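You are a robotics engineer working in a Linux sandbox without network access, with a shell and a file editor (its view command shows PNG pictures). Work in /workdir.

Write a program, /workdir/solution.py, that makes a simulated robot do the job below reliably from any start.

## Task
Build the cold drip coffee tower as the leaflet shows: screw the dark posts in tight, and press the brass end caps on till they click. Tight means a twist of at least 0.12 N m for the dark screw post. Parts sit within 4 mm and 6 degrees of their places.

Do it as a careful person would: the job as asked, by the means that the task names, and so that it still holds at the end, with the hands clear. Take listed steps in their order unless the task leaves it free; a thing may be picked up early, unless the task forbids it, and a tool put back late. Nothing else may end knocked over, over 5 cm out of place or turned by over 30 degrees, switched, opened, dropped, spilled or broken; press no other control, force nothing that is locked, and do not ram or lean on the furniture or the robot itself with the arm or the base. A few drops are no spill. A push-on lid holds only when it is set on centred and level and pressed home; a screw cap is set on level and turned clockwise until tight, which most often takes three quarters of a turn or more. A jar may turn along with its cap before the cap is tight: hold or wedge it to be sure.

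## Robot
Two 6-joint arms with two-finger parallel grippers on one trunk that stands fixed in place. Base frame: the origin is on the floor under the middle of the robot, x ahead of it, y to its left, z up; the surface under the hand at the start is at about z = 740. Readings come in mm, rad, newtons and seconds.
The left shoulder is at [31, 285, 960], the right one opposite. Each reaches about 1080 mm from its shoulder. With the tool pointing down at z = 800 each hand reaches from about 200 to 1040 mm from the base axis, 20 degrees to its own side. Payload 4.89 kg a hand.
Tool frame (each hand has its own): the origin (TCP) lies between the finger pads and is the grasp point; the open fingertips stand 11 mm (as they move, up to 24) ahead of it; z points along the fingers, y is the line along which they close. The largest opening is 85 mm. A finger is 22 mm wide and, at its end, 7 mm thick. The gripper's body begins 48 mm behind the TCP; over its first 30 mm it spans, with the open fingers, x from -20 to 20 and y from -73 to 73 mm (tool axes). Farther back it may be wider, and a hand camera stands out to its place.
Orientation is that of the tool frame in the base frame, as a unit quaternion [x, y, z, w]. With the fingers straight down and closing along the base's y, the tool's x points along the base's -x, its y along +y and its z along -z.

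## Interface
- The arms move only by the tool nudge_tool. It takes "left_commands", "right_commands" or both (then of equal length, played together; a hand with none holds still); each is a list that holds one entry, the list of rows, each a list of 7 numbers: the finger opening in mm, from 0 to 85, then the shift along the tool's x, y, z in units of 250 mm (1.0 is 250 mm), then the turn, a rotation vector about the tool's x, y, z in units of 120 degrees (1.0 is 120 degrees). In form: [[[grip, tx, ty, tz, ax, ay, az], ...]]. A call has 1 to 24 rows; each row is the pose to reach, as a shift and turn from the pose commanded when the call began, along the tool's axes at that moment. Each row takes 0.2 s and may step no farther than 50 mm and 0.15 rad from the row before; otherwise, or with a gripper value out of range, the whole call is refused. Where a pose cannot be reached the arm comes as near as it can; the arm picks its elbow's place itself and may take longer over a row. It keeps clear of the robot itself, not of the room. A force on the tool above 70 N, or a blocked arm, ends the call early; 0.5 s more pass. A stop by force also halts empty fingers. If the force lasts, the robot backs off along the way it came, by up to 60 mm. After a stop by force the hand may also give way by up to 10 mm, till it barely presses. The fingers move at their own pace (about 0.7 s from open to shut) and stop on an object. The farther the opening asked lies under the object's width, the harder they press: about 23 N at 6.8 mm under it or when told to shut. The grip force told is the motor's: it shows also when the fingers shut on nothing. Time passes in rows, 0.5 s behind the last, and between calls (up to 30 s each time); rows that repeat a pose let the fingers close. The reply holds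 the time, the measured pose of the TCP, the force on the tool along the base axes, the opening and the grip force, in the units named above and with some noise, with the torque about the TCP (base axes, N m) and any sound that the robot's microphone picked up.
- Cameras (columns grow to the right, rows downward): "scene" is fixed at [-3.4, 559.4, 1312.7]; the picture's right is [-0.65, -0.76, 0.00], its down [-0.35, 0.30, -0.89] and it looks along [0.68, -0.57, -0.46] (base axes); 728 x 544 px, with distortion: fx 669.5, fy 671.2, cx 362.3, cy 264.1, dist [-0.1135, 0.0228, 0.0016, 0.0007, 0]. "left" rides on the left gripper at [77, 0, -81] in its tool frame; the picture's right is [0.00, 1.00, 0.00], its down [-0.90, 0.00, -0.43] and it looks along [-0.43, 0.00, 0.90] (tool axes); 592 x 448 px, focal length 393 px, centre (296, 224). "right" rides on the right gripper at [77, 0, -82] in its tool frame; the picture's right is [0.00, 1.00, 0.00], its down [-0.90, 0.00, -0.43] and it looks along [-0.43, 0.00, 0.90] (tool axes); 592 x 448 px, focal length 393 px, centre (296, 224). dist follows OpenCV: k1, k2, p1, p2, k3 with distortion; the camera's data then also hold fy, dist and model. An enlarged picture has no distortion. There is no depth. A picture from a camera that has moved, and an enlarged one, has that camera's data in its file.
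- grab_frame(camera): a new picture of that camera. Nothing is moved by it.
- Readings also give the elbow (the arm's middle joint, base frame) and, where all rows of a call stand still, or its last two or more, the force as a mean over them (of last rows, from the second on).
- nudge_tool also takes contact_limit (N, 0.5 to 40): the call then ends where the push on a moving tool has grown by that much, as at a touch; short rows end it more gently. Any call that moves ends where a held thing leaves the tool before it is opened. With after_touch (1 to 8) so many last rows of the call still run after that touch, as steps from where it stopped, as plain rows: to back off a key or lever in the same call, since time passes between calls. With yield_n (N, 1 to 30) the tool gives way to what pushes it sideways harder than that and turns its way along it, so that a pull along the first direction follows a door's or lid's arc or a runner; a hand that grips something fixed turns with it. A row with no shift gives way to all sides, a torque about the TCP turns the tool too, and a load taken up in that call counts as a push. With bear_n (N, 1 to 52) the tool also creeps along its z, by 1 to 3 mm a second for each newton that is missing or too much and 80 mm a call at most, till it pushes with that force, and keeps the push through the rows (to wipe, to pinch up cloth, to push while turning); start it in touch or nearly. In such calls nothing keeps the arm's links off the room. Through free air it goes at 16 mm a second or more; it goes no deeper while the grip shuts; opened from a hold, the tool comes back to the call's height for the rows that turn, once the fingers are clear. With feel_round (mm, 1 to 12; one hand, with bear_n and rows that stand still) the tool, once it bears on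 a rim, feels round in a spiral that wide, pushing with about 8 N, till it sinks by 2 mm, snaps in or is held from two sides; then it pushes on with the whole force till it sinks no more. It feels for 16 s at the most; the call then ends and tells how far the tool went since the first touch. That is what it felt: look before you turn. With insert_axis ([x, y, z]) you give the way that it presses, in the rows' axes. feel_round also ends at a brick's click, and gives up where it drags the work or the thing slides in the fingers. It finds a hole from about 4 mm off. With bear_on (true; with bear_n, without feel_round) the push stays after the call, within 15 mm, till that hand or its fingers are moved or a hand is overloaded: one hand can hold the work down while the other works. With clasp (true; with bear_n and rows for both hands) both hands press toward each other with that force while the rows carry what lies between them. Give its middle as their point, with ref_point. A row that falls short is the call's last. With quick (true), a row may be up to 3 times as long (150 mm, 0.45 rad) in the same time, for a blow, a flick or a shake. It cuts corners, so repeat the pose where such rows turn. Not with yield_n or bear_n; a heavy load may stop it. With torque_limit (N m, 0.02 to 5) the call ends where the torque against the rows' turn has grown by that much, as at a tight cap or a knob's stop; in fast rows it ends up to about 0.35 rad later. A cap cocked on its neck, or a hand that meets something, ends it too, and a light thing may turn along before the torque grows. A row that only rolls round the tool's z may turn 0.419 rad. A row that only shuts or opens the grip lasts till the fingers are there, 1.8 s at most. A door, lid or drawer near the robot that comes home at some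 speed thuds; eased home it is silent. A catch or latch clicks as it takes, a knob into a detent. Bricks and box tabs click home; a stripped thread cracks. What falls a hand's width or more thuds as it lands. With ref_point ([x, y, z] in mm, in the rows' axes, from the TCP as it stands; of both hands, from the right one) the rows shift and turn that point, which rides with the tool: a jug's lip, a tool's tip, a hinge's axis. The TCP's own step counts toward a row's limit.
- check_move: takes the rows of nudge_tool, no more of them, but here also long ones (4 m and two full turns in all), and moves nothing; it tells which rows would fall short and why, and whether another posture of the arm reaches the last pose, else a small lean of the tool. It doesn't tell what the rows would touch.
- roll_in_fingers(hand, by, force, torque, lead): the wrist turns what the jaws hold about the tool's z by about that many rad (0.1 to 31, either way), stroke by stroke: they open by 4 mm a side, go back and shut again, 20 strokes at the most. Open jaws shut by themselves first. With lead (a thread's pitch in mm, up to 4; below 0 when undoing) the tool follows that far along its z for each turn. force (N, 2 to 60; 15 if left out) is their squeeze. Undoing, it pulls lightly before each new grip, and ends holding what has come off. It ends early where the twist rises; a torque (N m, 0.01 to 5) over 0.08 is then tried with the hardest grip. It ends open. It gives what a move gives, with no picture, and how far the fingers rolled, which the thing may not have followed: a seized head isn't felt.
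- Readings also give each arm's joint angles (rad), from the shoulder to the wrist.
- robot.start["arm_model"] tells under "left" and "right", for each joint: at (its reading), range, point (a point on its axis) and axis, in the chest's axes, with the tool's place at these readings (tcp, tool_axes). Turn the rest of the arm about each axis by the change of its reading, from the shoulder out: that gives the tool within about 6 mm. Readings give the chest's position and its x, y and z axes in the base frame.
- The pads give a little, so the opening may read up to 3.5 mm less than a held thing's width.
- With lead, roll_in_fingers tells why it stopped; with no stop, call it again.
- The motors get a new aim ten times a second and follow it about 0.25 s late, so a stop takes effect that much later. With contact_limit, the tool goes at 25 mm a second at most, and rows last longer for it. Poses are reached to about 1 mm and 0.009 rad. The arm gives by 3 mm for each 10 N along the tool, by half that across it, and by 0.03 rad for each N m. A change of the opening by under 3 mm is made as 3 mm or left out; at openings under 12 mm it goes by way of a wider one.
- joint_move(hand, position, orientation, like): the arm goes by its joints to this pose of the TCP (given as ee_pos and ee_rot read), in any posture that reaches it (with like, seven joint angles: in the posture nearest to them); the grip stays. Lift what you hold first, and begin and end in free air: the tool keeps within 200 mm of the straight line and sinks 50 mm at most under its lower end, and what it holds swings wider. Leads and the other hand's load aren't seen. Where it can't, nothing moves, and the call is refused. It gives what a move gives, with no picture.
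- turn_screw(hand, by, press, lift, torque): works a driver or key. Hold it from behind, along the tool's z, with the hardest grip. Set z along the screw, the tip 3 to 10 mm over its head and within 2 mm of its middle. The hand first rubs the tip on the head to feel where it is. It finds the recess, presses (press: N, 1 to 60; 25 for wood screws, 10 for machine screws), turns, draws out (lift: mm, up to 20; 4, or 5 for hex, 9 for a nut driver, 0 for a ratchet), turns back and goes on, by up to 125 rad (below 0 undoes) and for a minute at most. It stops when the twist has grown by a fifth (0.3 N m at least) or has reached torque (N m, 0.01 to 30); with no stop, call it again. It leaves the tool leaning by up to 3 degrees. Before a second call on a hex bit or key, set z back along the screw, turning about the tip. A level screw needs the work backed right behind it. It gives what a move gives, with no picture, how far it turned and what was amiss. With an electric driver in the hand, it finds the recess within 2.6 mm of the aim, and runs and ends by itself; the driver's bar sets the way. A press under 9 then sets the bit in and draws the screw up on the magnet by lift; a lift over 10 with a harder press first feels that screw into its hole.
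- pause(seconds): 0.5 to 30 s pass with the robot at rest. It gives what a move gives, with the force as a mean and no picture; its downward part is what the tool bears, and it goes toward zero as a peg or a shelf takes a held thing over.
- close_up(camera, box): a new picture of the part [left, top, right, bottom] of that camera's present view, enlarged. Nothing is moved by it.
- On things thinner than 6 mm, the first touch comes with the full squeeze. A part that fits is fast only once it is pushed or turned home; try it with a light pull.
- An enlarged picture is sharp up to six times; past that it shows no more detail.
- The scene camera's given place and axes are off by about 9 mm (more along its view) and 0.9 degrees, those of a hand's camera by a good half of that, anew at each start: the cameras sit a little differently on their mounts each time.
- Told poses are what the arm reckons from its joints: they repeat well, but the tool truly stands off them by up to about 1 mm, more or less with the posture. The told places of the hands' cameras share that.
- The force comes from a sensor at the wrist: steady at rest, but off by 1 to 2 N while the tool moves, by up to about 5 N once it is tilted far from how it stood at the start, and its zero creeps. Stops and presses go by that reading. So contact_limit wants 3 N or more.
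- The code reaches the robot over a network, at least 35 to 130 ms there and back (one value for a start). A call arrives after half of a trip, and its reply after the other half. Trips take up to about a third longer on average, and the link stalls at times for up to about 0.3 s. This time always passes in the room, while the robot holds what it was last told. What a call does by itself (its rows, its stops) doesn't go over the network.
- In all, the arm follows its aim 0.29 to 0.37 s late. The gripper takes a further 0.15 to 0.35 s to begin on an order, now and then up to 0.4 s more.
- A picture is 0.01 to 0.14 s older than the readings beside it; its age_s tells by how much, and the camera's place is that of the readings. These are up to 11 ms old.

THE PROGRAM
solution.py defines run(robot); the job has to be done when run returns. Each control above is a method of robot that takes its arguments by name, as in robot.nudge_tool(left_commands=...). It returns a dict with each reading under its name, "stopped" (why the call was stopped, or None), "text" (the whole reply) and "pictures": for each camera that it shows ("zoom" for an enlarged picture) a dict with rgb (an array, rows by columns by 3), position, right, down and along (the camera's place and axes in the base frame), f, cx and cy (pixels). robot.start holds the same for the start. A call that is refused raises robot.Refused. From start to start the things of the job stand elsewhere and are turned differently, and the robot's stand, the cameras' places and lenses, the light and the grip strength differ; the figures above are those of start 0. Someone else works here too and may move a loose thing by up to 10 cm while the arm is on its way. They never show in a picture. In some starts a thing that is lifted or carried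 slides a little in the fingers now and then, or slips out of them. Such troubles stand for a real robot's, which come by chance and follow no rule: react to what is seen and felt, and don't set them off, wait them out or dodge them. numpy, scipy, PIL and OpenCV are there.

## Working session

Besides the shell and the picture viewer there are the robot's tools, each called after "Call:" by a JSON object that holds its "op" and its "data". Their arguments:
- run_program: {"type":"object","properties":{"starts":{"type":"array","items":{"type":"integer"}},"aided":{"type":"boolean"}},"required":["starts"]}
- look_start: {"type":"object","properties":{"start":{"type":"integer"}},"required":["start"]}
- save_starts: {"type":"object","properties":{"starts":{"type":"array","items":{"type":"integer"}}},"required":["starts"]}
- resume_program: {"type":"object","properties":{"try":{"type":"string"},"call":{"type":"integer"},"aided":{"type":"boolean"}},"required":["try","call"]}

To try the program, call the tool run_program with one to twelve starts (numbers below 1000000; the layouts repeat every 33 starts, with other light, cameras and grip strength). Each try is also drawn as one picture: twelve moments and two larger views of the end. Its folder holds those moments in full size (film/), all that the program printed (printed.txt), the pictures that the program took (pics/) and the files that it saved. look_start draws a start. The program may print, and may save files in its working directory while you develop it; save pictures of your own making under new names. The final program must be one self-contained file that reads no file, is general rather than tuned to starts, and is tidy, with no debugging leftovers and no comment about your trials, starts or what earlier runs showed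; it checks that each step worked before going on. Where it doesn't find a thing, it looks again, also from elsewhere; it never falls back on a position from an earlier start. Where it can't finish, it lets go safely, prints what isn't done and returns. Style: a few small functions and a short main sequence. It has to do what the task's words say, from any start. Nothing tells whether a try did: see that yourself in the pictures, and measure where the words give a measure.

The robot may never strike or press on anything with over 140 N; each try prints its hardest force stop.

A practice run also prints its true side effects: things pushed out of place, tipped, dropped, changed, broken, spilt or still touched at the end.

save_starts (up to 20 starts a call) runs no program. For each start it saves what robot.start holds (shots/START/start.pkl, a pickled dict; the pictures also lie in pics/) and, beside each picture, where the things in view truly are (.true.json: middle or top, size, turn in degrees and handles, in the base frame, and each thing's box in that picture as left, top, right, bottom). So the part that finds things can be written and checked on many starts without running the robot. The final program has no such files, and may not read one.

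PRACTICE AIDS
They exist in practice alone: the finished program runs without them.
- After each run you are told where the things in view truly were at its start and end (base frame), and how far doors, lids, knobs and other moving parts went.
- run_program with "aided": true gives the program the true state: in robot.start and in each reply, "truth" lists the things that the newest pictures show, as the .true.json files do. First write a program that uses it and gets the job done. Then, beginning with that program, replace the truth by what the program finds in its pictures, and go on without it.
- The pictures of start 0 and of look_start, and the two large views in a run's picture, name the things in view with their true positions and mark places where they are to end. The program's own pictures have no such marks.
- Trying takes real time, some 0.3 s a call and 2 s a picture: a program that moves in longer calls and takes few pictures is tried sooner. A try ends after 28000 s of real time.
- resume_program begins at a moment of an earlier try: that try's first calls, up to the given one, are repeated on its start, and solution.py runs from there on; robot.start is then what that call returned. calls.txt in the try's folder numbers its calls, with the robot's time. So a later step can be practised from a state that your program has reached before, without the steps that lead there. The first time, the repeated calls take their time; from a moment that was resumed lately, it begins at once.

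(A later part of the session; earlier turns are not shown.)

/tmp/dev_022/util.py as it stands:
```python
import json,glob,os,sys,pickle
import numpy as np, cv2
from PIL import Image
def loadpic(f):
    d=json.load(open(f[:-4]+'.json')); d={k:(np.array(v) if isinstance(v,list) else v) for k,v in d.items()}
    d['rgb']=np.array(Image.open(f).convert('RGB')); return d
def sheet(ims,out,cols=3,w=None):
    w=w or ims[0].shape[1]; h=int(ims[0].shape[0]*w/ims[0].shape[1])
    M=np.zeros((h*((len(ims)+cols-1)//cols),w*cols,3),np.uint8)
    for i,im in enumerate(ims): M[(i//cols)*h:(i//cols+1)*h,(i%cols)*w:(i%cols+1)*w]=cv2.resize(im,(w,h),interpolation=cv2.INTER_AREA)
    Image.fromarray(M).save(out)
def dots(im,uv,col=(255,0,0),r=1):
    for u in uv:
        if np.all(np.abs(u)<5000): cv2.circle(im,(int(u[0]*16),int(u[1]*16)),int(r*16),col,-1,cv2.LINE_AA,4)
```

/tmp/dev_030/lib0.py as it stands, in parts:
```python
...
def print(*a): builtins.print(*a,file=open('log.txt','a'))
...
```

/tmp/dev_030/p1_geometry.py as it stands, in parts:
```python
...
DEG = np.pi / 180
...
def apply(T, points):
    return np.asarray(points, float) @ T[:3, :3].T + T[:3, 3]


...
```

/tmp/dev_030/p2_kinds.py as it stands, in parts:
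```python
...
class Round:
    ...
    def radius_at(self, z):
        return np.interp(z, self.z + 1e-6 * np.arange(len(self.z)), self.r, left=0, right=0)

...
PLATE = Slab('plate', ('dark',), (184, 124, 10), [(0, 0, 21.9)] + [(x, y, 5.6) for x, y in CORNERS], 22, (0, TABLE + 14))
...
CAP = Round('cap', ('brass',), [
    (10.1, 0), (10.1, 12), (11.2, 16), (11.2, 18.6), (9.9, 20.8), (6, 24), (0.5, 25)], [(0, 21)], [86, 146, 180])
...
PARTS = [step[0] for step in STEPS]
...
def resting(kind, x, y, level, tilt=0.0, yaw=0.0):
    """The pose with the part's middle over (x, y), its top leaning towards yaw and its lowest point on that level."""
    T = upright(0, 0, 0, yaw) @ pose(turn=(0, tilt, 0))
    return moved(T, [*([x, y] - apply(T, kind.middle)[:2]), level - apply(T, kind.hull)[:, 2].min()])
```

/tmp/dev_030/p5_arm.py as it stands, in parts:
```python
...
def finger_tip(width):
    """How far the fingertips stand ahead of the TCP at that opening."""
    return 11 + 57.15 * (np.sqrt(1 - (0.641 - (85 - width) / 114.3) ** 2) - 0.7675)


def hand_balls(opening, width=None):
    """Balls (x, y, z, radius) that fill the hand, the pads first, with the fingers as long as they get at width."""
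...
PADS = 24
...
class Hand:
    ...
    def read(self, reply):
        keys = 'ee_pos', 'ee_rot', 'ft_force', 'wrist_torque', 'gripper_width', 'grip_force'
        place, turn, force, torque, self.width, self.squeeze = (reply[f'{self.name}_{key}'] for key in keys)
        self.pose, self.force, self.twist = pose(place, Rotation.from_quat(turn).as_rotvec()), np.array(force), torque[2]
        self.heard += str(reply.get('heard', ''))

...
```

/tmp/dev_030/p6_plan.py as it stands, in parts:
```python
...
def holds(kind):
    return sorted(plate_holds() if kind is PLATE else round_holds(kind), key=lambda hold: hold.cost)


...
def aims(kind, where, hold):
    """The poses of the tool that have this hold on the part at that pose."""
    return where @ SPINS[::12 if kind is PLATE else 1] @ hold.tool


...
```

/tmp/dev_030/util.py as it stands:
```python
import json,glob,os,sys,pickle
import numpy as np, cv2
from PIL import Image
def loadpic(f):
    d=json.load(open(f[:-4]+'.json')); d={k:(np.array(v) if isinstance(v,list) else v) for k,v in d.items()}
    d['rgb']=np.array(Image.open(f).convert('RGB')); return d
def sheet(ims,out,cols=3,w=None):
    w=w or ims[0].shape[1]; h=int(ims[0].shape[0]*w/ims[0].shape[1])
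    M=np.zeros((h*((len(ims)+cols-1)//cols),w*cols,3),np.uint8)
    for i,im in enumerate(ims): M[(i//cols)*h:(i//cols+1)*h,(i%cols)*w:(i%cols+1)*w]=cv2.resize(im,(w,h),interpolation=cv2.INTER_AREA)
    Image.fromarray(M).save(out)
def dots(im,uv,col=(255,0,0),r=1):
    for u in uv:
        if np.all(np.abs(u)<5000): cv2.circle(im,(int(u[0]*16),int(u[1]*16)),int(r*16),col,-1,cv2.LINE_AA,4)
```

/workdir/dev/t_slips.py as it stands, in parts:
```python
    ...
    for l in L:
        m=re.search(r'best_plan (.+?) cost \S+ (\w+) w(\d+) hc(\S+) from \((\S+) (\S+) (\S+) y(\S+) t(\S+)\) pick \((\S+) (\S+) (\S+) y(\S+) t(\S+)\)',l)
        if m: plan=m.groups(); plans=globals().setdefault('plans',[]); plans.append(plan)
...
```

```bash
cd /workdir; sed -i "s/        m=re.search(r'best_plan/        l=re.sub(' +',' ',l).replace('( ','(')\n        m=re.search(r'best_plan/" dev/t_slips.py; python dev/t_slips.py 14 cap
```

```text
('basket', 'lying', 0) [13, 2]
('basket', 'lying', 1) [2, 0]
('basket', 'lying', 2) [4, 1]
('basket', 'over', 0) [9, 0]
('basket', 'up', 1) [2, 0]
('basket', 'up', 2) [72, 3]
('cap', 'lying', 2) [2, 0]
('cap', 'lying', 3) [1, 0]
('cap', 'lying', 4) [12, 5]
('cap', 'over', 2) [1, 0]
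('cap', 'over', 3) [1, 0]
('cap', 'up', 1) [9, 1]
('cap', 'up', 2) [46, 1]
('cap', 'up', 3) [154, 8]
('cap', 'up', 4) [1, 0]
('carafe', 'lying', 0) [2, 0]
('carafe', 'lying', 1) [1, 0]
('carafe', 'up', 0) [57, 1]
('carafe', 'up', 1) [21, 1]
('dark post', 'lying', 2) [4, 0]
('dark post', 'lying', 4) [2, 0]
('dark post', 'up', 0) [294, 4]
('dark post', 'up', 1) [5, 0]
('funnel', 'lying', 0) [14, 0]
('funnel', 'over', 0) [1, 0]
('funnel', 'up', 0) [65, 3]
('funnel', 'up', 1) [2, 0]
('funnel', 'up', 2) [1, 0]
('globe', 'lying', 2) [3, 0]
('globe', 'up', 1) [1, 0]
('globe', 'up', 2) [39, 0]
('globe', 'up', 3) [4, 0]
('lid', 'over', 5) [1, 0]
('lid', 'up', 2) [56, 1]
('pale post', 'lying', 0) [1, 0]
('pale post', 'lying', 2) [1, 1]
('pale post', 'up', 0) [220, 2]
('plate', 'up', 0) [94, 1]
('plate', 'up', 1) [23, 0]
('plate', 'up', 2) [5, 1]
('plate', 'up', 3) [6, 0]
('plate', 'up', 6) [1, 1]
('screen', 'up', 2) [2, 0]
('screen', 'up', 3) [63, 4]
('screen', 'up', 4) [1, 0]
017_start1 502 hc 1.4 tilt 0.0 tool 0.0 z 769.6 [22.8, 22.8, 22.8, 22.8, 22.8, 22.8, 22.8] 
017_start1 630 hc 1.4 tilt 1.0 tool 1.0 z 775.5 [21.9, 21.9, 21.9, 21.9, 21.9, 21.9, 21.9] SLIP 16 [ 174. -339.  294.]
018_start2 491 hc 2.6 tilt 0.0 tool 15.0 z 770.7 [22.0, 22.0] SLIP 3 [  0.   0. 282.]
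019_start4 577 hc 2.7 tilt 0.0 tool -0.0 z 771.3 [22.0] SLIP 2 [-1. -0. 24.]
020_start7 547 hc 2.6 tilt 0.0 tool 15.0 z 770.4 [22.9, 22.9] SLIP 3 [  4. -45.  60.]
021_start11 950 hc 4.1 tilt 87.0 tool -27.0 z 771.3 [21.6] SLIP 2 [-0.  0. 16.]
021_start11 1080 hc 4.1 tilt 86.4 tool -26.0 z 769.7 [22.0, 22.0, 22.0, 22.0, 22.0, 22.0, 22.0] 
022_start9 1206 hc 2.1 tilt 85.6 tool -4.0 z 772.4 [19.8, 19.8, 19.8, 19.5, 19.5, 19.5, 19.5] 
022_start9 1293 hc 4.4 tilt 85.8 tool 41.0 z 768.2 [20.8, 20.8, 20.8, 20.8] 
022_start9 1406 hc 1.8 tilt 180.0 tool 45.0 z 770.8 [19.5, 19.5, 19.5, 19.5, 19.5, 19.5, 19.5] 
022_start9 1438 hc 4.4 tilt 84.0 tool -39.0 z 769.3 [21.8, 21.8, 21.8, 21.8, 21.8, 21.8, 21.8] 
027_start203 642 hc 2.7 tilt 0.0 tool 0.0 z 770.7 [22.5, 22.5] SLIP 3 [ -0.  -0. 205.]
027_start203 705 hc 2.9 tilt 85.3 tool -26.0 z 766.6 [22.0, 22.0, 22.0, 22.0, 22.0, 22.0, 22.0] 
027_start204 669 hc 2.6 tilt 0.0 tool 15.0 z 770.8 [22.3, 22.3, 22.3, 22.3] SLIP 5 [  22. -227.  246.]
027_start204 913 hc 4.1 tilt 84.3 tool -24.0 z 772.3 [21.1] SLIP 2 [-1. -0. 12.]
027_start204 978 hc 3.9 tilt 84.2 tool -8.0 z 774.5 [20.8, 20.8, 20.8, 20.8, 20.8, 20.8, 20.8] 
027_start204 1013 hc 4.1 tilt 85.8 tool 26.0 z 770.9 [22.0, 22.0, 22.0, 22.0, 22.0, 22.0, 22.0] 
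030_start210 634 hc 2.7 tilt 0.0 tool -0.0 z 770.9 [22.8] SLIP 2 [-0. -0. 36.]
030_start210 722 hc 2.7 tilt 142.0 tool 20.0 z 775.8 [20.9, 20.9, 20.9, 20.9, 20.9, 20.9, 20.9] 
030_start210 748 hc 4.1 tilt 86.5 tool 27.0 z 772.6 [21.1, 20.4] SLIP 3 [-14. -95. 103.]
030_start213 636 hc 2.6 tilt 0.0 tool 15.0 z 770.8 [22.0, 22.0, 22.0] SLIP 4 [ 52. -96.  65.]
030_start213 771 hc 4.4 tilt 86.0 tool 42.0 z 768.0 [20.8, 20.8, 20.8] SLIP 4 [ -51. -134.   65.]
030_start213 839 hc 4.1 tilt 86.4 tool 27.0 z 767.7 [22.0, 22.0, 22.0, 22.0, 22.0, 22.0, 22.0] 
030_start217 722 hc 2.4 tilt 0.0 tool 30.0 z 769.4 [22.5, 22.5, 22.5, 22.5] SLIP 5 [  72. -269.  210.]
030_start217 843 hc 2.0 tilt 85.8 tool 11.0 z 792.3 [20.7, 20.7, 20.7, 20.7, 20.7, 20.7, 20.7] 
030_start217 869 hc 4.4 tilt 86.3 tool 42.0 z 768.3 [21.9] SLIP 2 [ 0.  0. 34.]
030_start218 563 hc 2.6 tilt 0.0 tool 15.0 z 771.8 [21.8, 21.8] SLIP 3 [ -1.   0. 245.]
030_start218 682 hc 4.1 tilt 86.8 tool -27.0 z 771.4 [21.8, 21.8, 21.8, 21.8, 21.8, 21.8, 21.8] 
```

```bash
cd /workdir; cat dev/off.py | head -50; cat dev/p1_geometry.py | sed -n 1,140p; cat dev/t_drop.py; cat dev/x_tumble.py; cat dev/x_resume.py
```

```text
import glob,sys,time
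for m in sorted(glob.glob('/workdir/dev/p[1-7]_*.py')): exec(compile(open(m).read(),m,'exec'))
exec(open('/workdir/dev/util.py').read())
sys.path.insert(0,'/workdir'); from truth import truth
KINDS={k.name:k for k in KIT+[BATTEN]}
def P(T): return '(%.1f %.1f %.1f y%.1f t%.1f)'%(*T[:3,3],yaw_of(T)/DEG,tilt_of(T)/DEG)
def states(run):
    f=open(run+'/states.pkl','rb'); out={}
    while True:
        try: n,name,s=pickle.load(f); out[n]=(name,s)
        except EOFError: return out
def room_of(s):
    r=Room.__new__(Room); r.things=[Thing(KINDS[k],T) for k,T in s['things']]; r.table=s['table']; r.floor=s['floor']; r.hands=[]; r.measured_by=None; r.seats=[]; r.tried=[]
    for k,o,i in s['seats']:
        q=Seat(KINDS[k],o[:3,3]); q.part=None if i is None else r.things[i]; r.seats.append(q)
    for d in s['hands']:
        h=Hand.__new__(Hand); h.__dict__.update(d); h.side=1 if h.name=='left' else -1; h.force=np.zeros(3); h.load=d['load'] and Thing(KINDS[d['load'][0]],d['load'][1]); r.hands.append(h)
    return r
def picfile(run,n):
    S=sorted(states(run)); F=[f for f in sorted(glob.glob(run+'/pics/*.png'),key=lambda f:int(os.path.basename(f).split('_')[0])) if '/000_' not in f]
    return F[S.index(n)]
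def view_at(run,n,room=None,S=None):
    S=S or states(run); name,s=S[n]; room=room or room_of(s); h=[h for h in room.hands if h.name==name][0]
    w=h.width; h.width=[d for d in s['hands'] if d['name']==name][0]['width']
    F=[f for f in sorted(glob.glob(run+'/pics/*.png'),key=lambda f:int(os.path.basename(f).split('_')[0])) if '/000_' not in f]
    p=loadpic(F[sorted(S).index(n)]); v=View(h,p); v.rgb=p['rgb']; v.n=n; h.width=w
    return room,v
def draw(v,things,screens=None,col=(255,0,0),im=None,k=1):
    im=cv2.resize(v.rgb,None,fx=k,fy=k,interpolation=cv2.INTER_CUBIC) if im is None else im
    for e in edges_in(things,[v],things if screens is None else screens): dots(im,(e.at+.5)*k-.5,col,0.8)
    cv2.putText(im,str(v.n),(5,18),0,.6,(255,255,0),2)
    return im
def crop(v,im,p,size,k=1):
    u=v.pixels(p)*k; s=int(size*k); M=np.float32([[1,0,s-u[0]],[0,1,s-u[1]]])
    return cv2.warpAffine(im,M,(2*s,2*s))
"""Builds the cold drip coffee tower of the leaflet with two arms and their hand cameras.

Lengths are in mm and angles in rad. A pose is a 4 x 4 matrix in the robot's base frame.
A part's own frame has its origin under the middle of the part and z up along its axis.
"""
from collections import Counter, namedtuple
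from copy import copy
from functools import cached_property, lru_cache
from itertools import product

import cv2
import numpy as np
from scipy import ndimage
from scipy.spatial.transform import Rotation

DEG = np.pi / 180
UP = np.array([0.0, 0.0, 1.0])
TABLE = 740.0


# ---------------------------------------------------------------- poses

def pose(shift=(0, 0, 0), turn=(0, 0, 0)):
    """The pose with that origin and that rotation vector."""
    T = np.eye(4)
    T[:3, :3] = cv2.Rodrigues(np.array(turn, float))[0]
    T[:3, 3] = shift
    return T


def upright(x, y, z, yaw=0.0):
    return pose((x, y, z), (0, 0, yaw))


def inv(T):
    return np.linalg.inv(T)


def apply(T, points):
    return np.asarray(points, float) @ T[:3, :3].T + T[:3, 3]


def moved(T, shift):
    """The pose T shifted along the base axes."""
    return pose(shift) @ T


def turn_of(T):
    return Rotation.from_matrix(T[:3, :3]).as_rotvec()


def yaw_of(T):
    return np.arctan2(T[1, 0], T[0, 0])


def tilt_of(T):
    return np.arccos(np.clip(T[2, 2], -1, 1))


def norm(v):
    return np.linalg.norm(v, axis=-1)


def unit(v):
    return v / np.maximum(norm(v), 1e-9)[..., None]


def wrap(angle, period=2 * np.pi):
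    return (angle + period / 2) % period - period / 2
exec(open('/workdir/dev/off.py').read())
def fake_move(h,goal,*a,**k): h.pose=goal
Hand.move=fake_move
def stage(l,k):
    room=room_of(pickle.load(open(f'worlds/{l}.pkl','rb'))); base=room.of_kind(BASE)[0].pose
    room.seats=[Seat(kind,(x,y,z)) for kind,places,z in STEPS for x,y in sorted(places,key=lambda place:-apply(base,[*place,0])[0])]
    for h in room.hands: h.pose=upright(450,450*h.side,1150)@DOWN; h.width=85
    for s in room.seats[:k]:
        s.part=[t for t in room.others(*room.tower()) if t.kind is s.kind][0]; s.part.pose=room.goal(s)
    return room,room.seats[k]
def carry(room,p):
    h=p.hand; make_way(room,h); h.width=p.hold.opening; travel(room,h,backed(p.pick))
    room.things.remove(p.thing); h.load=Thing(p.thing.kind,inv(p.hold.tool)); h.width=p.hold.width; h.pose=raised(p.pick,p.lift)
    try: travel(room,h,raised(p.place,p.drop))
    finally: room.things.append(p.thing); h.load=None
    h.pose=backed(p.place)
def case(seed,only=None):
    r=np.random.default_rng(seed); l=r.choice(W); k=r.choice(only) if only else r.integers(19); room,seat=stage(l,k); kind=seat.kind
    t=[t for t in room.others(*room.tower()) if t.kind is kind][0]; goal=room.goal(seat)
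    for _ in range(500):
        a=r.uniform(); xy=t.middle[:2]*a+goal[:2,3]*(1-a)+r.normal(0,70,2); tilt=r.choice(kind.tilts[1:] or [0])
        T=resting(kind,*xy,TABLE,tilt*DEG,r.uniform(-np.pi,np.pi)); b=Thing(kind,T).balls()
        if 445<xy[0]<1050 and min((o.gap(b[:,:3])-b[:,3]).min() for o in room.others(t))>1: break
    t.pose=T
    return l,k,room,seat,t,goal,tilt
W=[0,1,2,4,10,15,20]
if __name__=='__main__':
  only=[int(x) for x in sys.argv[3:]]
  for seed in range(int(sys.argv[1]),int(sys.argv[2])):
    l,k,room,seat,t,goal,tilt=case(seed,only); kind=seat.kind; t0=time.time(); m=t.middle; yaw=np.arctan2(t.pose[1,2],t.pose[0,2])/DEG; out=''
    gap=min((o.gap(t.balls()[:,:3])-t.balls()[:,3]).min() for o in room.others(t)); ng=None
    try:
      for _ in range(4):
        p=best_plan(room,grips(room,t),goal,kind is DARK_POST)
        if p: carry(room,p); out+=' ok%.0f'%p.cost; break
        w=way_aside(room,t,goal)
        if not w: out+=' FAIL grips %d'%sum(np.isfinite(g.costs.min()) for g in grips(room,t)); break
        carry(room,w[0]); t.pose=w[1]; out+=' >%.0f'%(tilt_of(w[1])/DEG)
    except Trouble as e: out+=' FAIL way'
    print(seed,'L%d'%l,kind.name,tilt,'(%.0f %.0f y%.0f) gap %.0f'%(*m[:2],yaw,gap),out,'%.0fs'%(time.time()-t0),flush=True)


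# dev: before it is built in, each chosen part is dropped once somewhere along its carry
_fit_in=fit_in
_D={'rng':None,'done':set()}
def fit_in(room,plan,seat):
    if _D['rng'] is None: _D['rng']=np.random.default_rng(int(os.getcwd().split('start')[-1])+int(os.path.basename(os.getcwd())[:3])); _D['who']=set(_D['rng'].choice(20,int(open('/workdir/dev/tumble.txt').read()),replace=False))|{7}
    k=room.seats.index(seat); h=plan.hand
    if k in _D['who'] and k not in _D['done']:
        _D['done'].add(k); rng=_D['rng']; stops=route(room,h,raised(plan.place,plan.drop))
        if stops is not None:
            S=np.array(stops); d=np.r_[0,np.cumsum(norm(np.diff(S[:,:3],axis=0))+1e-3)]; s=d[-1]*rng.uniform(0,1)**2
            for q in S[1:][d[1:]<s]: h.move(tool_pose(q[None])[0],5.)
            h.move(tool_pose(np.array([[np.interp(s,d,c) for c in S.T]]))[0],5.)
            log('TUMBLE',seat.kind.name,P(h.pose@h.load.pose)); h.set_grip(min(85,h.width+1.5)); h.set_grip(min(85,h.width+5))
    return _fit_in(room,plan,seat)
def DEVRUN(robot):
    run_,n,*more=open('/workdir/dev/resume.txt').read().split(); n=int(n); f=open(f'/workdir/runs/{run_}/states.pkl','rb')
    while True:
        k,name,s=pickle.load(f)
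        if k==n: break
    _S['calls']=n; r=Room.__new__(Room); _S['room']=r
    r.things=[Thing(KINDS[k],T) for k,T in s['things']]; r.table=s['table']; r.floor=s['floor']; r.hands=[]; r.measured_by=None; r.seats=[]; r.tried=[]
    for k,o,i in s['seats']:
        q=Seat(KINDS[k],o[:3,3]); q.part=None if i is None else r.things[i]; r.seats.append(q)
    rep=robot.pause(seconds=0.5)
    for d in s['hands']:
        h=Hand.__new__(Hand); h.__dict__.update(d); h.side=1 if h.name=='left' else -1; h.robot=robot; h.heard=''; h.came_from=None; h.levered=False; h.slide=0.; h.first_sight=None
        h.load=d['load'] and Thing(KINDS[d['load'][0]],d['load'][1]); h.read(rep); r.hands.append(h)
    if more and more[0]!='all': r.seats=r.seats[:r.seats.index(r.empty_seats()[0])+int(more[0])]
    if more[1:]:
        kind=KINDS[more[1].replace('_',' ')]
        for _ in range(int(more[2])): log('DRAG',drag_clear(r,max(r.others(*r.tower()),key=lambda t:(t.kind is kind,tilt_of(t.pose)))))
        return
    RESUMED(r)
def RESUMED(r):
    build(r)
```

```bash
cd /workdir; cat > dev/t_b.py <<'EOF'
exec(open('/workdir/dev/off.py').read())
def margin(kind,h):
    xs,bs=np.meshgrid(np.arange(-10,11),np.arange(1.5,36)); xs,bs=xs.ravel(),bs.ravel()
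    pad=apply(h.tool,np.c_[xs,0*xs,finger_tip(h.width)-bs])
    half=np.sqrt(np.maximum(kind.radius_at(pad[:,2])**2-pad[:,0]**2,0)); t=half>half.max()-0.3
    return np.minimum(bs,11-abs(xs))[t].max()
for kind in (CAP,):
  print(kind.name,len(holds(kind)))
  for h in sorted(holds(kind),key=lambda h:(round(np.arctan2(h.tool[0,2],-h.tool[2,2])/DEG),h.cost)):
    tilt=np.arctan2(h.tool[0,2],-h.tool[2,2])/DEG
    if tilt<-1 or h.opening-h.width<10: continue
    b=hand_balls(h.opening,h.width)[:PADS]; out=[]
    for tl in (0,86,146,180):
        T=resting(kind,0,0,0,tl*DEG,0); tools=aims(kind,T,h); k=tools[:,2,2].argmin()
        out.append('%5.1f(t%2.0f)'%((apply(tools[k],b[:,:3])[:,2]-b[:,3]).min(),np.arccos(-tools[k,2,2])/DEG))
    print('tilt %4.0f w%.1f cost %.1f margin %4.1f'%(tilt,h.width,h.cost,margin(kind,h)),*out)
for kind in set(PARTS)-{PLATE}:
  print(kind.name,len(holds(kind)),np.bincount([int(margin(kind,h)) for h in holds(kind)]))
EOF
python dev/t_b.py | cut -c1-110
```

```text
cap 360
tilt    0 w22.4 cost 1.5 margin 11.0 -12.0(t 0)  -1.2(t86)  -0.8(t146)   1.5(t180)
tilt    0 w22.4 cost 1.5 margin 11.0 -19.0(t 0)  -1.7(t86)   5.0(t146)   8.5(t180)
tilt    0 w22.4 cost 1.5 margin 11.0  -9.5(t 0)  -1.0(t86)  -2.9(t146)  -1.0(t180)
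tilt    0 w22.4 cost 1.7 margin 11.0  -6.0(t 0)  -0.8(t86)  -5.8(t146)  -4.5(t180)
tilt    0 w22.4 cost 1.9 margin 11.0  -2.5(t 0)  -0.5(t86)  -8.7(t146)  -8.0(t180)
tilt    0 w22.4 cost 2.1 margin 11.0   0.0(t 0)  -0.4(t86) -10.8(t146) -10.5(t180)
tilt    0 w22.4 cost 2.6 margin 11.0   3.5(t 0)  -0.1(t86) -13.7(t146) -14.0(t180)
tilt    0 w22.4 cost 2.7 margin 11.0   7.0(t 0)   0.1(t86) -16.6(t146) -17.5(t180)
tilt    0 w22.4 cost 3.0 margin 11.0  -1.0(t 0)  -0.4(t86)  -9.9(t146)  -9.5(t180)
tilt    0 w22.4 cost 3.4 margin  5.5  13.0(t 0)   0.5(t86) -21.5(t146) -23.5(t180)
tilt    0 w22.4 cost 3.9 margin 10.5   8.5(t 0)   0.2(t86) -17.8(t146) -19.0(t180)
tilt    0 w21.3 cost 4.5 margin  1.5  18.0(t 0)   0.9(t86) -25.7(t146) -28.5(t180)
tilt   15 w22.4 cost 1.5 margin  9.0 -13.5(t15)  -3.3(t71)   1.1(t131)   0.3(t165)
tilt   15 w22.4 cost 1.5 margin  9.0 -20.2(t15)  -5.5(t71)   5.7(t131)   7.1(t165)
tilt   15 w22.4 cost 1.5 margin 11.0 -10.7(t15)  -4.9(t71)  -2.2(t131)  -2.4(t165)
tilt   15 w22.4 cost 1.7 margin  9.0  -7.7(t15)  -1.3(t71)  -2.8(t131)  -5.5(t165)
tilt   15 w22.4 cost 1.7 margin 11.0  -4.0(t15)  -2.6(t71)  -6.8(t131)  -9.2(t165)
tilt   15 w22.4 cost 1.9 margin 11.0  -1.2(t15)  -4.2(t71) -10.0(t131) -11.9(t165)
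tilt   15 w22.4 cost 2.5 margin 11.0   1.8(t15)  -0.6(t71) -10.7(t131) -15.0(t165)
tilt   15 w22.4 cost 2.6 margin 11.0   5.5(t15)  -1.9(t71) -14.6(t131) -18.7(t165)
tilt   15 w22.4 cost 2.9 margin  9.0  -2.9(t15)   0.3(t71)  -6.1(t131) -10.3(t165)
tilt   15 w22.4 cost 3.3 margin  5.5  11.3(t15)   0.0(t71) -18.6(t131) -24.5(t165)
tilt   15 w22.4 cost 3.8 margin 10.5   6.6(t15)   1.0(t71) -14.0(t131) -19.8(t165)
tilt   15 w21.6 cost 4.5 margin  1.5  16.1(t15)   1.6(t71) -21.9(t131) -29.3(t165)
tilt   30 w22.4 cost 1.5 margin  5.0 -14.2(t30)  -4.7(t56)   4.2(t116)   0.5(t150)
tilt   30 w22.4 cost 1.5 margin  5.0 -20.3(t30)  -8.6(t56)   7.3(t116)   6.6(t150)
tilt   30 w22.4 cost 1.5 margin 10.0 -10.8(t30)  -7.9(t56)  -0.6(t116)  -2.9(t150)
tilt   30 w22.4 cost 1.5 margin 10.0  -4.7(t30)  -4.0(t56)  -3.6(t116)  -9.0(t150)
tilt   30 w22.4 cost 1.7 margin  5.0  -9.0(t30)  -1.3(t56)   1.6(t116)  -4.7(t150)
tilt   30 w22.4 cost 1.9 margin 11.0  -1.3(t30)  -7.3(t56)  -8.4(t116) -12.4(t150)
tilt   30 w22.4 cost 2.3 margin 10.0   0.5(t30)  -0.6(t56)  -6.3(t116) -14.2(t150)
tilt   30 w22.4 cost 2.4 margin 11.0   4.8(t30)  -3.3(t56) -11.5(t116) -18.5(t150)
tilt   30 w22.4 cost 2.8 margin  5.0  -4.7(t30)   1.5(t56)  -0.6(t116)  -9.0(t150)
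tilt   30 w22.4 cost 3.2 margin  6.5  10.0(t30)   0.0(t56) -14.1(t116) -23.7(t150)
tilt   30 w22.4 cost 3.7 margin  9.0   4.8(t30)   2.1(t56)  -8.5(t116) -18.5(t150)
tilt   30 w22.2 cost 4.5 margin  1.5  14.3(t30)   2.8(t56) -16.3(t116) -28.0(t150)
tilt   45 w22.3 cost 1.5 margin  2.0 -14.2(t45)  -5.3(t41)   8.4(t101)   2.1(t135)
tilt   45 w22.3 cost 1.5 margin  2.0 -19.1(t45) -10.6(t41)   9.7(t101)   7.1(t135)
tilt   45 w22.4 cost 1.5 margin  8.0  -9.6(t45)  -9.9(t41)   1.8(t101)  -2.4(t135)
tilt   45 w22.4 cost 1.5 margin  8.0  -4.7(t45)  -4.6(t41)   0.5(t101)  -7.4(t135)
tilt   45 w22.3 cost 1.7 margin  2.0  -9.9(t45)  -0.8(t41)   7.2(t101)  -2.1(t135)
tilt   45 w22.4 cost 2.1 margin  8.0  -0.4(t45)  -0.1(t41)  -0.7(t101) -11.6(t135)
tilt   45 w22.4 cost 2.1 margin 11.0  -0.1(t45)  -9.3(t41)  -6.1(t101) -11.9(t135)
tilt   45 w22.4 cost 2.4 margin 11.0   4.8(t45)  -4.0(t41)  -7.4(t101) -16.9(t135)
tilt   45 w22.3 cost 2.6 margin  2.0  -6.4(t45)   3.0(t41)   6.3(t101)  -5.7(t135)
tilt   45 w22.4 cost 2.9 margin  7.5   9.1(t45)   0.5(t41)  -8.5(t101) -21.1(t135)
tilt   45 w22.4 cost 3.5 margin  8.0   3.1(t45)   3.7(t41)  -1.6(t101) -15.2(t135)
tilt   45 w22.3 cost 4.4 margin  2.5  12.6(t45)   4.3(t41)  -9.5(t101) -24.7(t135)
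tilt   60 w20.8 cost 0.9 margin 11.0 -13.3(t60)  -5.2(t26)  11.2(t86)   4.9(t120)
tilt   60 w20.8 cost 0.9 margin 11.0 -16.8(t60) -11.4(t26)  10.7(t86)   8.4(t120)
tilt   60 w20.8 cost 1.0 margin  8.5 -10.3(t60)   0.2(t26)  11.6(t86)   1.9(t120)
tilt   60 w22.4 cost 1.7 margin  7.0  -3.8(t60)  -4.5(t26)   3.3(t86)  -4.6(t120)
tilt   60 w22.4 cost 1.7 margin  7.0  -7.3(t60) -10.8(t26)   2.8(t86)  -1.1(t120)
tilt   60 w20.8 cost 1.9 margin  5.5  -7.8(t60)   4.7(t26)  12.0(t86)  -0.6(t120)
tilt   60 w22.4 cost 2.0 margin  7.0  -0.8(t60)   0.9(t26)   3.8(t86)  -7.6(t120)
tilt   60 w22.4 cost 2.6 margin 10.5   5.7(t60)  -3.8(t26)  -4.5(t86) -14.1(t120)
tilt   60 w22.4 cost 2.6 margin 11.0   2.2(t60) -10.1(t26)  -5.0(t86) -10.6(t120)
tilt   60 w22.4 cost 2.9 margin  7.5   8.7(t60)   1.6(t26)  -4.1(t86) -17.1(t120)
tilt   60 w22.4 cost 3.3 margin  6.5   1.7(t60)   5.4(t26)   4.1(t86) -10.1(t120)
tilt   60 w22.4 cost 4.1 margin  2.5  11.2(t60)   6.1(t26)  -3.8(t86) -19.6(t120)
tilt   75 w20.2 cost 1.0 margin 11.0 -11.7(t75)  -4.2(t11)   9.1(t71)   8.8(t105)
tilt   75 w20.2 cost 1.0 margin 11.0 -13.5(t75) -11.1(t11)   6.9(t71)  10.6(t105)
tilt   75 w20.2 cost 1.2 margin  9.5 -10.2(t75)   1.7(t11)  11.1(t71)   7.3(t105)
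tilt   75 w22.4 cost 1.9 margin  6.0  -2.2(t75)  -3.5(t11)   1.3(t71)  -0.7(t105)
tilt   75 w22.4 cost 1.9 margin  6.0  -4.0(t75) -10.4(t11)  -1.0(t71)   1.1(t105)
tilt   75 w20.2 cost 2.0 margin  5.5  -8.9(t75)   6.6(t11)  12.7(t71)   6.0(t105)
tilt   75 w22.4 cost 2.1 margin  6.0  -0.7(t75)   2.3(t11)   3.2(t71)  -2.2(t105)
tilt   75 w22.4 cost 2.7 margin 10.0   7.3(t75)  -2.9(t11)  -6.6(t71) -10.2(t105)
tilt   75 w22.4 cost 2.7 margin 10.0   5.5(t75)  -9.8(t11)  -8.9(t71)  -8.4(t105)
tilt   75 w22.4 cost 2.9 margin  8.5   8.8(t75)   3.0(t11)  -4.7(t71) -11.7(t105)
tilt   75 w22.4 cost 3.0 margin  5.5   0.6(t75)   7.3(t11)   4.9(t71)  -3.5(t105)
tilt   75 w22.4 cost 3.9 margin  3.5  10.1(t75)   7.9(t11)  -3.0(t71) -13.0(t105)
tilt   90 w20.2 cost 1.1 margin 11.0  -9.5(t90)  -3.5(t 4)   7.7(t56)  13.5(t90)
tilt   90 w20.2 cost 1.1 margin 11.0  -9.5(t90) -10.5(t 4)   3.8(t56)  13.5(t90)
tilt   90 w20.2 cost 1.2 margin  8.5  -9.5(t90)   2.5(t 4)  11.1(t56)  13.5(t90)
tilt   90 w22.4 cost 2.0 margin  6.0  -0.0(t90)  -2.9(t 4)  -0.1(t56)   4.0(t90)
tilt   90 w22.4 cost 2.0 margin  6.0  -0.0(t90)  -9.8(t 4)  -4.0(t56)   4.0(t90)
tilt   90 w20.2 cost 2.1 margin  3.5  -9.5(t90)   7.5(t 4)  13.9(t56)  13.5(t90)
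tilt   90 w22.4 cost 2.2 margin  6.0  -0.0(t90)   3.1(t 4)   3.2(t56)   4.0(t90)
tilt   90 w22.4 cost 2.9 margin 10.0   9.5(t90)  -2.2(t 4)  -8.0(t56)  -5.5(t90)
tilt   90 w22.4 cost 2.9 margin 10.0   9.5(t90)  -9.2(t 4) -11.9(t56)  -5.5(t90)
tilt   90 w22.4 cost 3.0 margin  4.5  -0.0(t90)   8.1(t 4)   6.0(t56)   4.0(t90)
tilt   90 w22.4 cost 3.0 margin  9.0   9.5(t90)   3.8(t 4)  -4.7(t56)  -5.5(t90)
tilt   90 w22.4 cost 3.9 margin  4.5   9.5(t90)   8.8(t 4)  -1.9(t56)  -5.5(t90)
tilt  105 w20.2 cost 1.0 margin 11.0 -14.2(t105)  -4.8(t19)   7.1(t41)  11.3(t75)
tilt  105 w20.2 cost 1.0 margin 11.0 -12.4(t105) -11.4(t19)   1.8(t41)   9.5(t75)
tilt  105 w20.2 cost 1.2 margin  9.5 -15.7(t105)   0.9(t19)  11.6(t41)  12.8(t75)
tilt  105 w22.4 cost 1.9 margin  6.0  -4.7(t105)  -4.1(t19)  -0.8(t41)   1.8(t75)
tilt  105 w22.4 cost 1.9 margin  6.0  -2.9(t105) -10.8(t19)  -6.1(t41)  -0.0(t75)
tilt  105 w22.4 cost 2.0 margin  6.0  -6.2(t105)   1.5(t19)   3.7(t41)   3.3(t75)
tilt  105 w20.2 cost 2.1 margin  4.5 -17.0(t105)   5.6(t19)  15.4(t41)  14.1(t75)
tilt  105 w22.4 cost 2.7 margin 10.0   4.8(t105)  -3.5(t19)  -8.7(t41)  -7.7(t75)
tilt  105 w22.4 cost 2.7 margin 10.0   6.6(t105) -10.1(t19) -13.9(t41)  -9.5(t75)
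tilt  105 w22.3 cost 2.9 margin  2.5  -7.5(t105)   6.3(t19)   7.5(t41)   4.6(t75)
tilt  105 w22.4 cost 2.9 margin  9.5   3.3(t105)   2.2(t19)  -4.1(t41)  -6.2(t75)
tilt  105 w22.4 cost 3.7 margin  4.5   2.0(t105)   6.9(t19)  -0.4(t41)  -4.9(t75)
tilt  120 w20.8 cost 0.9 margin 11.0 -18.1(t120)  -5.3(t34)   7.3(t26)   9.7(t60)
tilt  120 w20.8 cost 0.9 margin 11.0 -14.6(t120) -11.1(t34)   1.0(t26)   6.2(t60)
tilt  120 w20.4 cost 1.2 margin  8.5 -21.1(t120)  -0.4(t34)  12.6(t26)  12.7(t60)
tilt  120 w22.4 cost 1.7 margin  7.0  -8.6(t120)  -4.7(t34)  -0.6(t26)   0.2(t60)
tilt  120 w22.4 cost 1.7 margin  7.0  -5.1(t120) -10.5(t34)  -6.9(t26)  -3.3(t60)
tilt  120 w22.4 cost 1.9 margin  5.5 -11.6(t120)   0.3(t34)   4.8(t26)   3.2(t60)
tilt  120 w20.2 cost 2.4 margin  3.5 -23.6(t120)   3.8(t34)  17.1(t26)  15.2(t60)
tilt  120 w22.4 cost 2.6 margin 11.0   0.9(t120)  -4.0(t34)  -8.5(t26)  -9.3(t60)
tilt  120 w22.4 cost 2.6 margin 11.0   4.4(t120)  -9.8(t34) -14.8(t26) -12.8(t60)
tilt  120 w21.8 cost 2.7 margin  1.5 -14.1(t120)   4.4(t34)   9.3(t26)   5.7(t60)
tilt  120 w22.4 cost 2.7 margin 10.0  -2.1(t120)   1.0(t34)  -3.1(t26)  -6.3(t60)
tilt  120 w22.4 cost 3.6 margin  5.5  -4.6(t120)   5.1(t34)   1.4(t26)  -3.8(t60)
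tilt  135 w20.2 cost 1.3 margin  8.5 -25.1(t135)  -1.1(t49)  14.1(t11)  13.1(t45)
tilt  135 w22.3 cost 1.5 margin  1.5 -20.9(t135)  -5.1(t49)   8.2(t11)   8.8(t45)
tilt  135 w22.4 cost 1.5 margin  8.0 -11.4(t135)  -4.4(t49)   0.3(t11)  -0.7(t45)
tilt  135 w22.3 cost 1.5 margin  2.0 -15.9(t135)  -9.7(t49)   1.3(t11)   3.9(t45)
tilt  135 w22.4 cost 1.5 margin  8.0  -6.4(t135)  -9.0(t49)  -6.5(t11)  -5.6(t45)
tilt  135 w22.4 cost 1.7 margin  4.5 -15.6(t135)  -0.5(t49)   6.2(t11)   3.6(t45)
tilt  135 w20.6 cost 1.8 margin  7.0 -19.2(t135)   2.8(t49)  11.1(t11)   7.1(t45)
tilt  135 w22.4 cost 2.1 margin 11.0  -1.9(t135)  -3.7(t49)  -7.6(t11) -10.2(t45)
tilt  135 w22.4 cost 2.1 margin 11.0   3.1(t135)  -8.3(t49) -14.4(t11) -15.1(t45)
tilt  135 w22.4 cost 2.3 margin 10.5  -6.1(t135)   0.2(t49)  -1.7(t11)  -5.9(t45)
tilt  135 w20.2 cost 2.5 margin  3.5 -28.7(t135)   2.2(t49)  19.0(t11)  16.6(t45)
tilt  135 w22.4 cost 3.1 margin  6.5  -9.7(t135)   3.5(t49)   3.2(t11)  -2.4(t45)
tilt  150 w20.2 cost 1.4 margin  8.5 -27.7(t150)  -1.4(t64)  14.9(t 4)  14.0(t30)
tilt  150 w21.7 cost 1.5 margin  1.5 -22.5(t150)  -4.0(t64)   8.9(t 4)   8.8(t30)
tilt  150 w22.4 cost 1.5 margin  8.5 -13.0(t150)  -3.3(t64)   1.0(t 4)  -0.7(t30)
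tilt  150 w22.4 cost 1.5 margin  5.0 -16.4(t150)  -7.1(t64)   1.9(t 4)   2.7(t30)
tilt  150 w22.4 cost 1.5 margin 10.0  -6.9(t150)  -6.4(t64)  -6.0(t 4)  -6.8(t30)
tilt  150 w22.4 cost 1.5 margin 11.0  -3.5(t150)  -2.7(t64)  -6.9(t 4) -10.2(t30)
tilt  150 w22.4 cost 1.7 margin  3.5 -18.2(t150)  -0.7(t64)   7.0(t 4)   4.5(t30)
tilt  150 w22.4 cost 1.7 margin 11.0  -8.7(t150)  -0.0(t64)  -0.9(t 4)  -5.0(t30)
tilt  150 w20.2 cost 2.0 margin  9.0 -22.5(t150)   1.5(t64)  12.0(t 4)   8.8(t30)
tilt  150 w22.4 cost 2.1 margin 11.0   2.6(t150)  -5.7(t64) -13.8(t 4) -16.3(t30)
tilt  150 w20.2 cost 2.5 margin  3.5 -32.0(t150)   0.8(t64)  19.9(t 4)  18.3(t30)
tilt  150 w22.4 cost 2.5 margin  6.5 -13.0(t150)   2.1(t64)   4.1(t 4)  -0.7(t30)
tilt  165 w20.8 cost 0.9 margin 11.0 -22.7(t165)  -2.2(t79)   7.6(t19)   9.5(t15)
tilt  165 w20.2 cost 1.5 margin  8.5 -28.5(t165)  -1.1(t79)  13.3(t19)  15.3(t15)
tilt  165 w22.4 cost 1.5 margin  8.5 -13.2(t165)  -1.6(t79)  -0.3(t19)   0.0(t15)
tilt  165 w22.4 cost 1.5 margin  6.5 -15.9(t165)  -3.6(t79)   1.0(t19)   2.8(t15)
tilt  165 w22.4 cost 1.5 margin 11.0  -6.4(t165)  -2.9(t79)  -6.9(t19)  -6.7(t15)
tilt  165 w22.4 cost 1.6 margin 11.0  -3.7(t165)  -0.9(t79)  -8.2(t19)  -9.5(t15)
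tilt  165 w22.4 cost 1.7 margin  2.5 -19.0(t165)  -0.4(t79)   5.4(t19)   5.8(t15)
tilt  165 w22.4 cost 1.7 margin 11.0  -9.5(t165)   0.2(t79)  -2.5(t19)  -3.7(t15)
tilt  165 w20.2 cost 2.0 margin 10.5 -23.8(t165)   0.5(t79)  10.1(t19)  10.6(t15)
tilt  165 w22.4 cost 2.2 margin 11.0   3.1(t165)  -2.2(t79) -14.8(t19) -16.2(t15)
tilt  165 w20.2 cost 2.5 margin  3.5 -33.3(t165)  -0.1(t79)  18.0(t19)  20.1(t15)
tilt  165 w22.4 cost 2.5 margin  6.5 -14.3(t165)   1.2(t79)   2.2(t19)   1.1(t15)
carafe 356 [  0   0   4   2   2  14   0  22  20  18  32 242]
globe 158 [ 0  2  5 14  4 10  0 12 33 11 21 46]
screen 323 [  0  11   7  23  18  12   4  16  52  36  22 122]
lid 328 [  0   2  17  10  14  20  19  40  21  14  28 143]
basket 542 [  0   0   2   4   2  18  22  24  28   4 140 298]
pale post 1043 [  0   0   2  16  30  48  44   4  71 181 162 485]
cap 360 [ 0 11 25 16 12 31 39 24 47 30 37 88]
funnel 587 [  0   0   2   4   8  20  20  24  16  28  96 369]
dark post 852 [  0   1   5  14  22  36  34  10  59 140 122 409]
```

```bash
cd /workdir; sed -i "s/if p: carry(room,p); out+=' ok%.0f'%p.cost; break/if p: carry(room,p); out+=' ok%.0f(h%.1f)'%(p.cost,p.hold.cost); break/; s/out+=' >%.0f'%(tilt_of(w\[1\])\/DEG)/out+=' >%.0f(h%.1f)'%(tilt_of(w[1])\/DEG,w[0].hold.cost)/" dev/t_drop.py; (timeout 550 python dev/t_drop.py 0 24 14 15 16 17 > /tmp/d_cap0.txt &  timeout 550 python dev/t_drop.py 100 124 8 19 > /tmp/d_scr0.txt; wait); cat /tmp/d_cap0.txt /tmp/d_scr0.txt
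```

```text
0 L15 cap 86 (708 164 y149) gap 7  ok8(h4.1) 5s
1 L4 cap 86 (718 252 y-170) gap 19  ok8(h4.1) 6s
2 L15 cap 180 (653 205 y-28) gap 20  >86(h2.5) ok8(h4.1) 8s
3 L15 cap 86 (738 69 y-24) gap 1  FAIL grips 0 15s
4 L15 cap 146 (636 314 y16) gap 30  >86(h2.4) FAIL way 16s
5 L10 cap 180 (652 295 y-42) gap 102  >86(h1.8) ok7(h4.1) 5s
6 L4 cap 180 (486 -187 y-163) gap 15  >86(h1.8) ok8(h4.1) 16s
7 L20 cap 86 (592 237 y134) gap 26  ok7(h4.1) 3s
8 L15 cap 146 (540 418 y-39) gap 131  >86(h2.4) ok8(h4.1) 11s
9 L2 cap 146 (575 57 y150) gap 37  >86(h2.1) ok7(h4.1) 6s
10 L15 cap 180 (542 112 y-131) gap 35  >86(h1.8) ok7(h4.1) 8s
11 L0 cap 86 (671 -26 y-6) gap 23  >86(h3.0) ok7(h4.1) 11s
12 L10 cap 146 (707 119 y129) gap 27  >86(h2.1) ok8(h4.1) 6s
13 L20 cap 86 (647 374 y161) gap 119  ok7(h4.1) 3s
14 L1 cap 146 (560 171 y26) gap 66  >86(h2.1) ok7(h4.1) 10s
15 L20 cap 146 (513 211 y-127) gap 109  >86(h2.7) ok7(h4.1) 4s
16 L4 cap 86 (694 127 y-172) gap 20  >86(h3.0) ok8(h4.1) 16s
17 L15 cap 86 (550 156 y-174) gap 4  ok7(h4.1) 5s
18 L20 cap 180 (755 191 y23) gap 28  >86(h2.4) ok8(h4.1) 7s
19 L10 cap 146 (793 139 y79) gap 18  >86(h2.1) ok8(h4.1) 4s
20 L20 cap 86 (818 165 y-154) gap 43  >86(h3.0) ok7(h4.1) 11s
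21 L2 cap 86 (557 251 y173) gap 22  ok8(h4.1) 4s
22 L15 cap 146 (736 349 y20) gap 2  >86(h2.4) FAIL way 12s
23 L0 cap 86 (639 2 y127) gap 8  ok8(h4.4) 5s
100 L15 lid 180 (705 -373 y-112) gap 36  >137(h3.4) >30(h4.7) ok3(h2.5) 9s
101 L2 lid 137 (672 -363 y-99) gap 13  >30(h3.1) ok3(h2.4) 7s
102 L4 screen 180 (607 -498 y-93) gap 17  >125(h4.5) >30(h3.0) ok4(h3.2) 13s
103 L4 screen 180 (512 -297 y-22) gap 1  >125(h4.5) >30(h3.0) ok4(h3.2) 10s
104 L10 lid 180 (710 -387 y91) gap 13  >137(h3.9) >30(h4.7) ok3(h2.4) 10s
105 L1 lid 137 (632 -527 y-43) gap 57  >30(h3.1) ok3(h2.4) 14s
106 L4 lid 180 (511 -428 y77) gap 74  >137(h3.9) >30(h5.9) ok3(h2.1) 22s
107 L0 lid 180 (840 -238 y77) gap 22  >137(h3.4) >30(h5.9) ok3(h2.5) 11s
108 L0 lid 137 (694 -264 y43) gap 27  >60(h5.1) ok4(h2.4) 10s
109 L4 lid 137 (547 -507 y-110) gap 154  >30(h3.1) ok3(h2.1) 19s
110 L10 lid 180 (675 -407 y73) gap 17  >137(h3.5) >30(h4.7) ok3(h2.4) 11s
111 L4 screen 180 (582 -384 y-109) gap 39  >125(h4.2) >30(h3.0) ok4(h3.2) 11s
112 L1 screen 125 (645 -305 y-1) gap 5  FAIL grips 2 18s
113 L2 screen 125 (660 18 y-80) gap 39  >60(h5.7) ok5(h3.2) 10s
114 L1 lid 180 (692 -358 y-141) gap 32  >137(h3.5) >30(h4.7) ok3(h2.1) 19s
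115 L10 lid 137 (713 -282 y-138) gap 23  >30(h5.4) ok3(h2.4) 5s
116 L1 screen 180 (583 -285 y1) gap 23  >125(h4.5) >30(h3.0) ok4(h3.2) 25s
117 L0 lid 180 (628 -552 y-9) gap 93  >137(h3.5) >30(h5.9) ok3(h2.5) 8s
118 L2 lid 180 (592 -581 y-167) gap 208  >137(h3.9) >30(h5.5) ok3(h2.4) 8s
119 L2 lid 137 (566 -371 y-171) gap 2  >60(h4.8) ok4(h2.4) 25s
120 L2 lid 137 (598 -434 y142) gap 74  >30(h5.9) ok3(h2.4) 7s
121 L1 lid 137 (682 -365 y106) gap 37  >60(h5.1) ok3(h2.4) 19s
122 L20 lid 180 (797 -454 y153) gap 112  >137(h3.9) >30(h4.7) ok3(h2.5) 21s
123 L0 lid 137 (682 -512 y140) gap 24  >30(h5.9) ok3(h2.4) 6s
```

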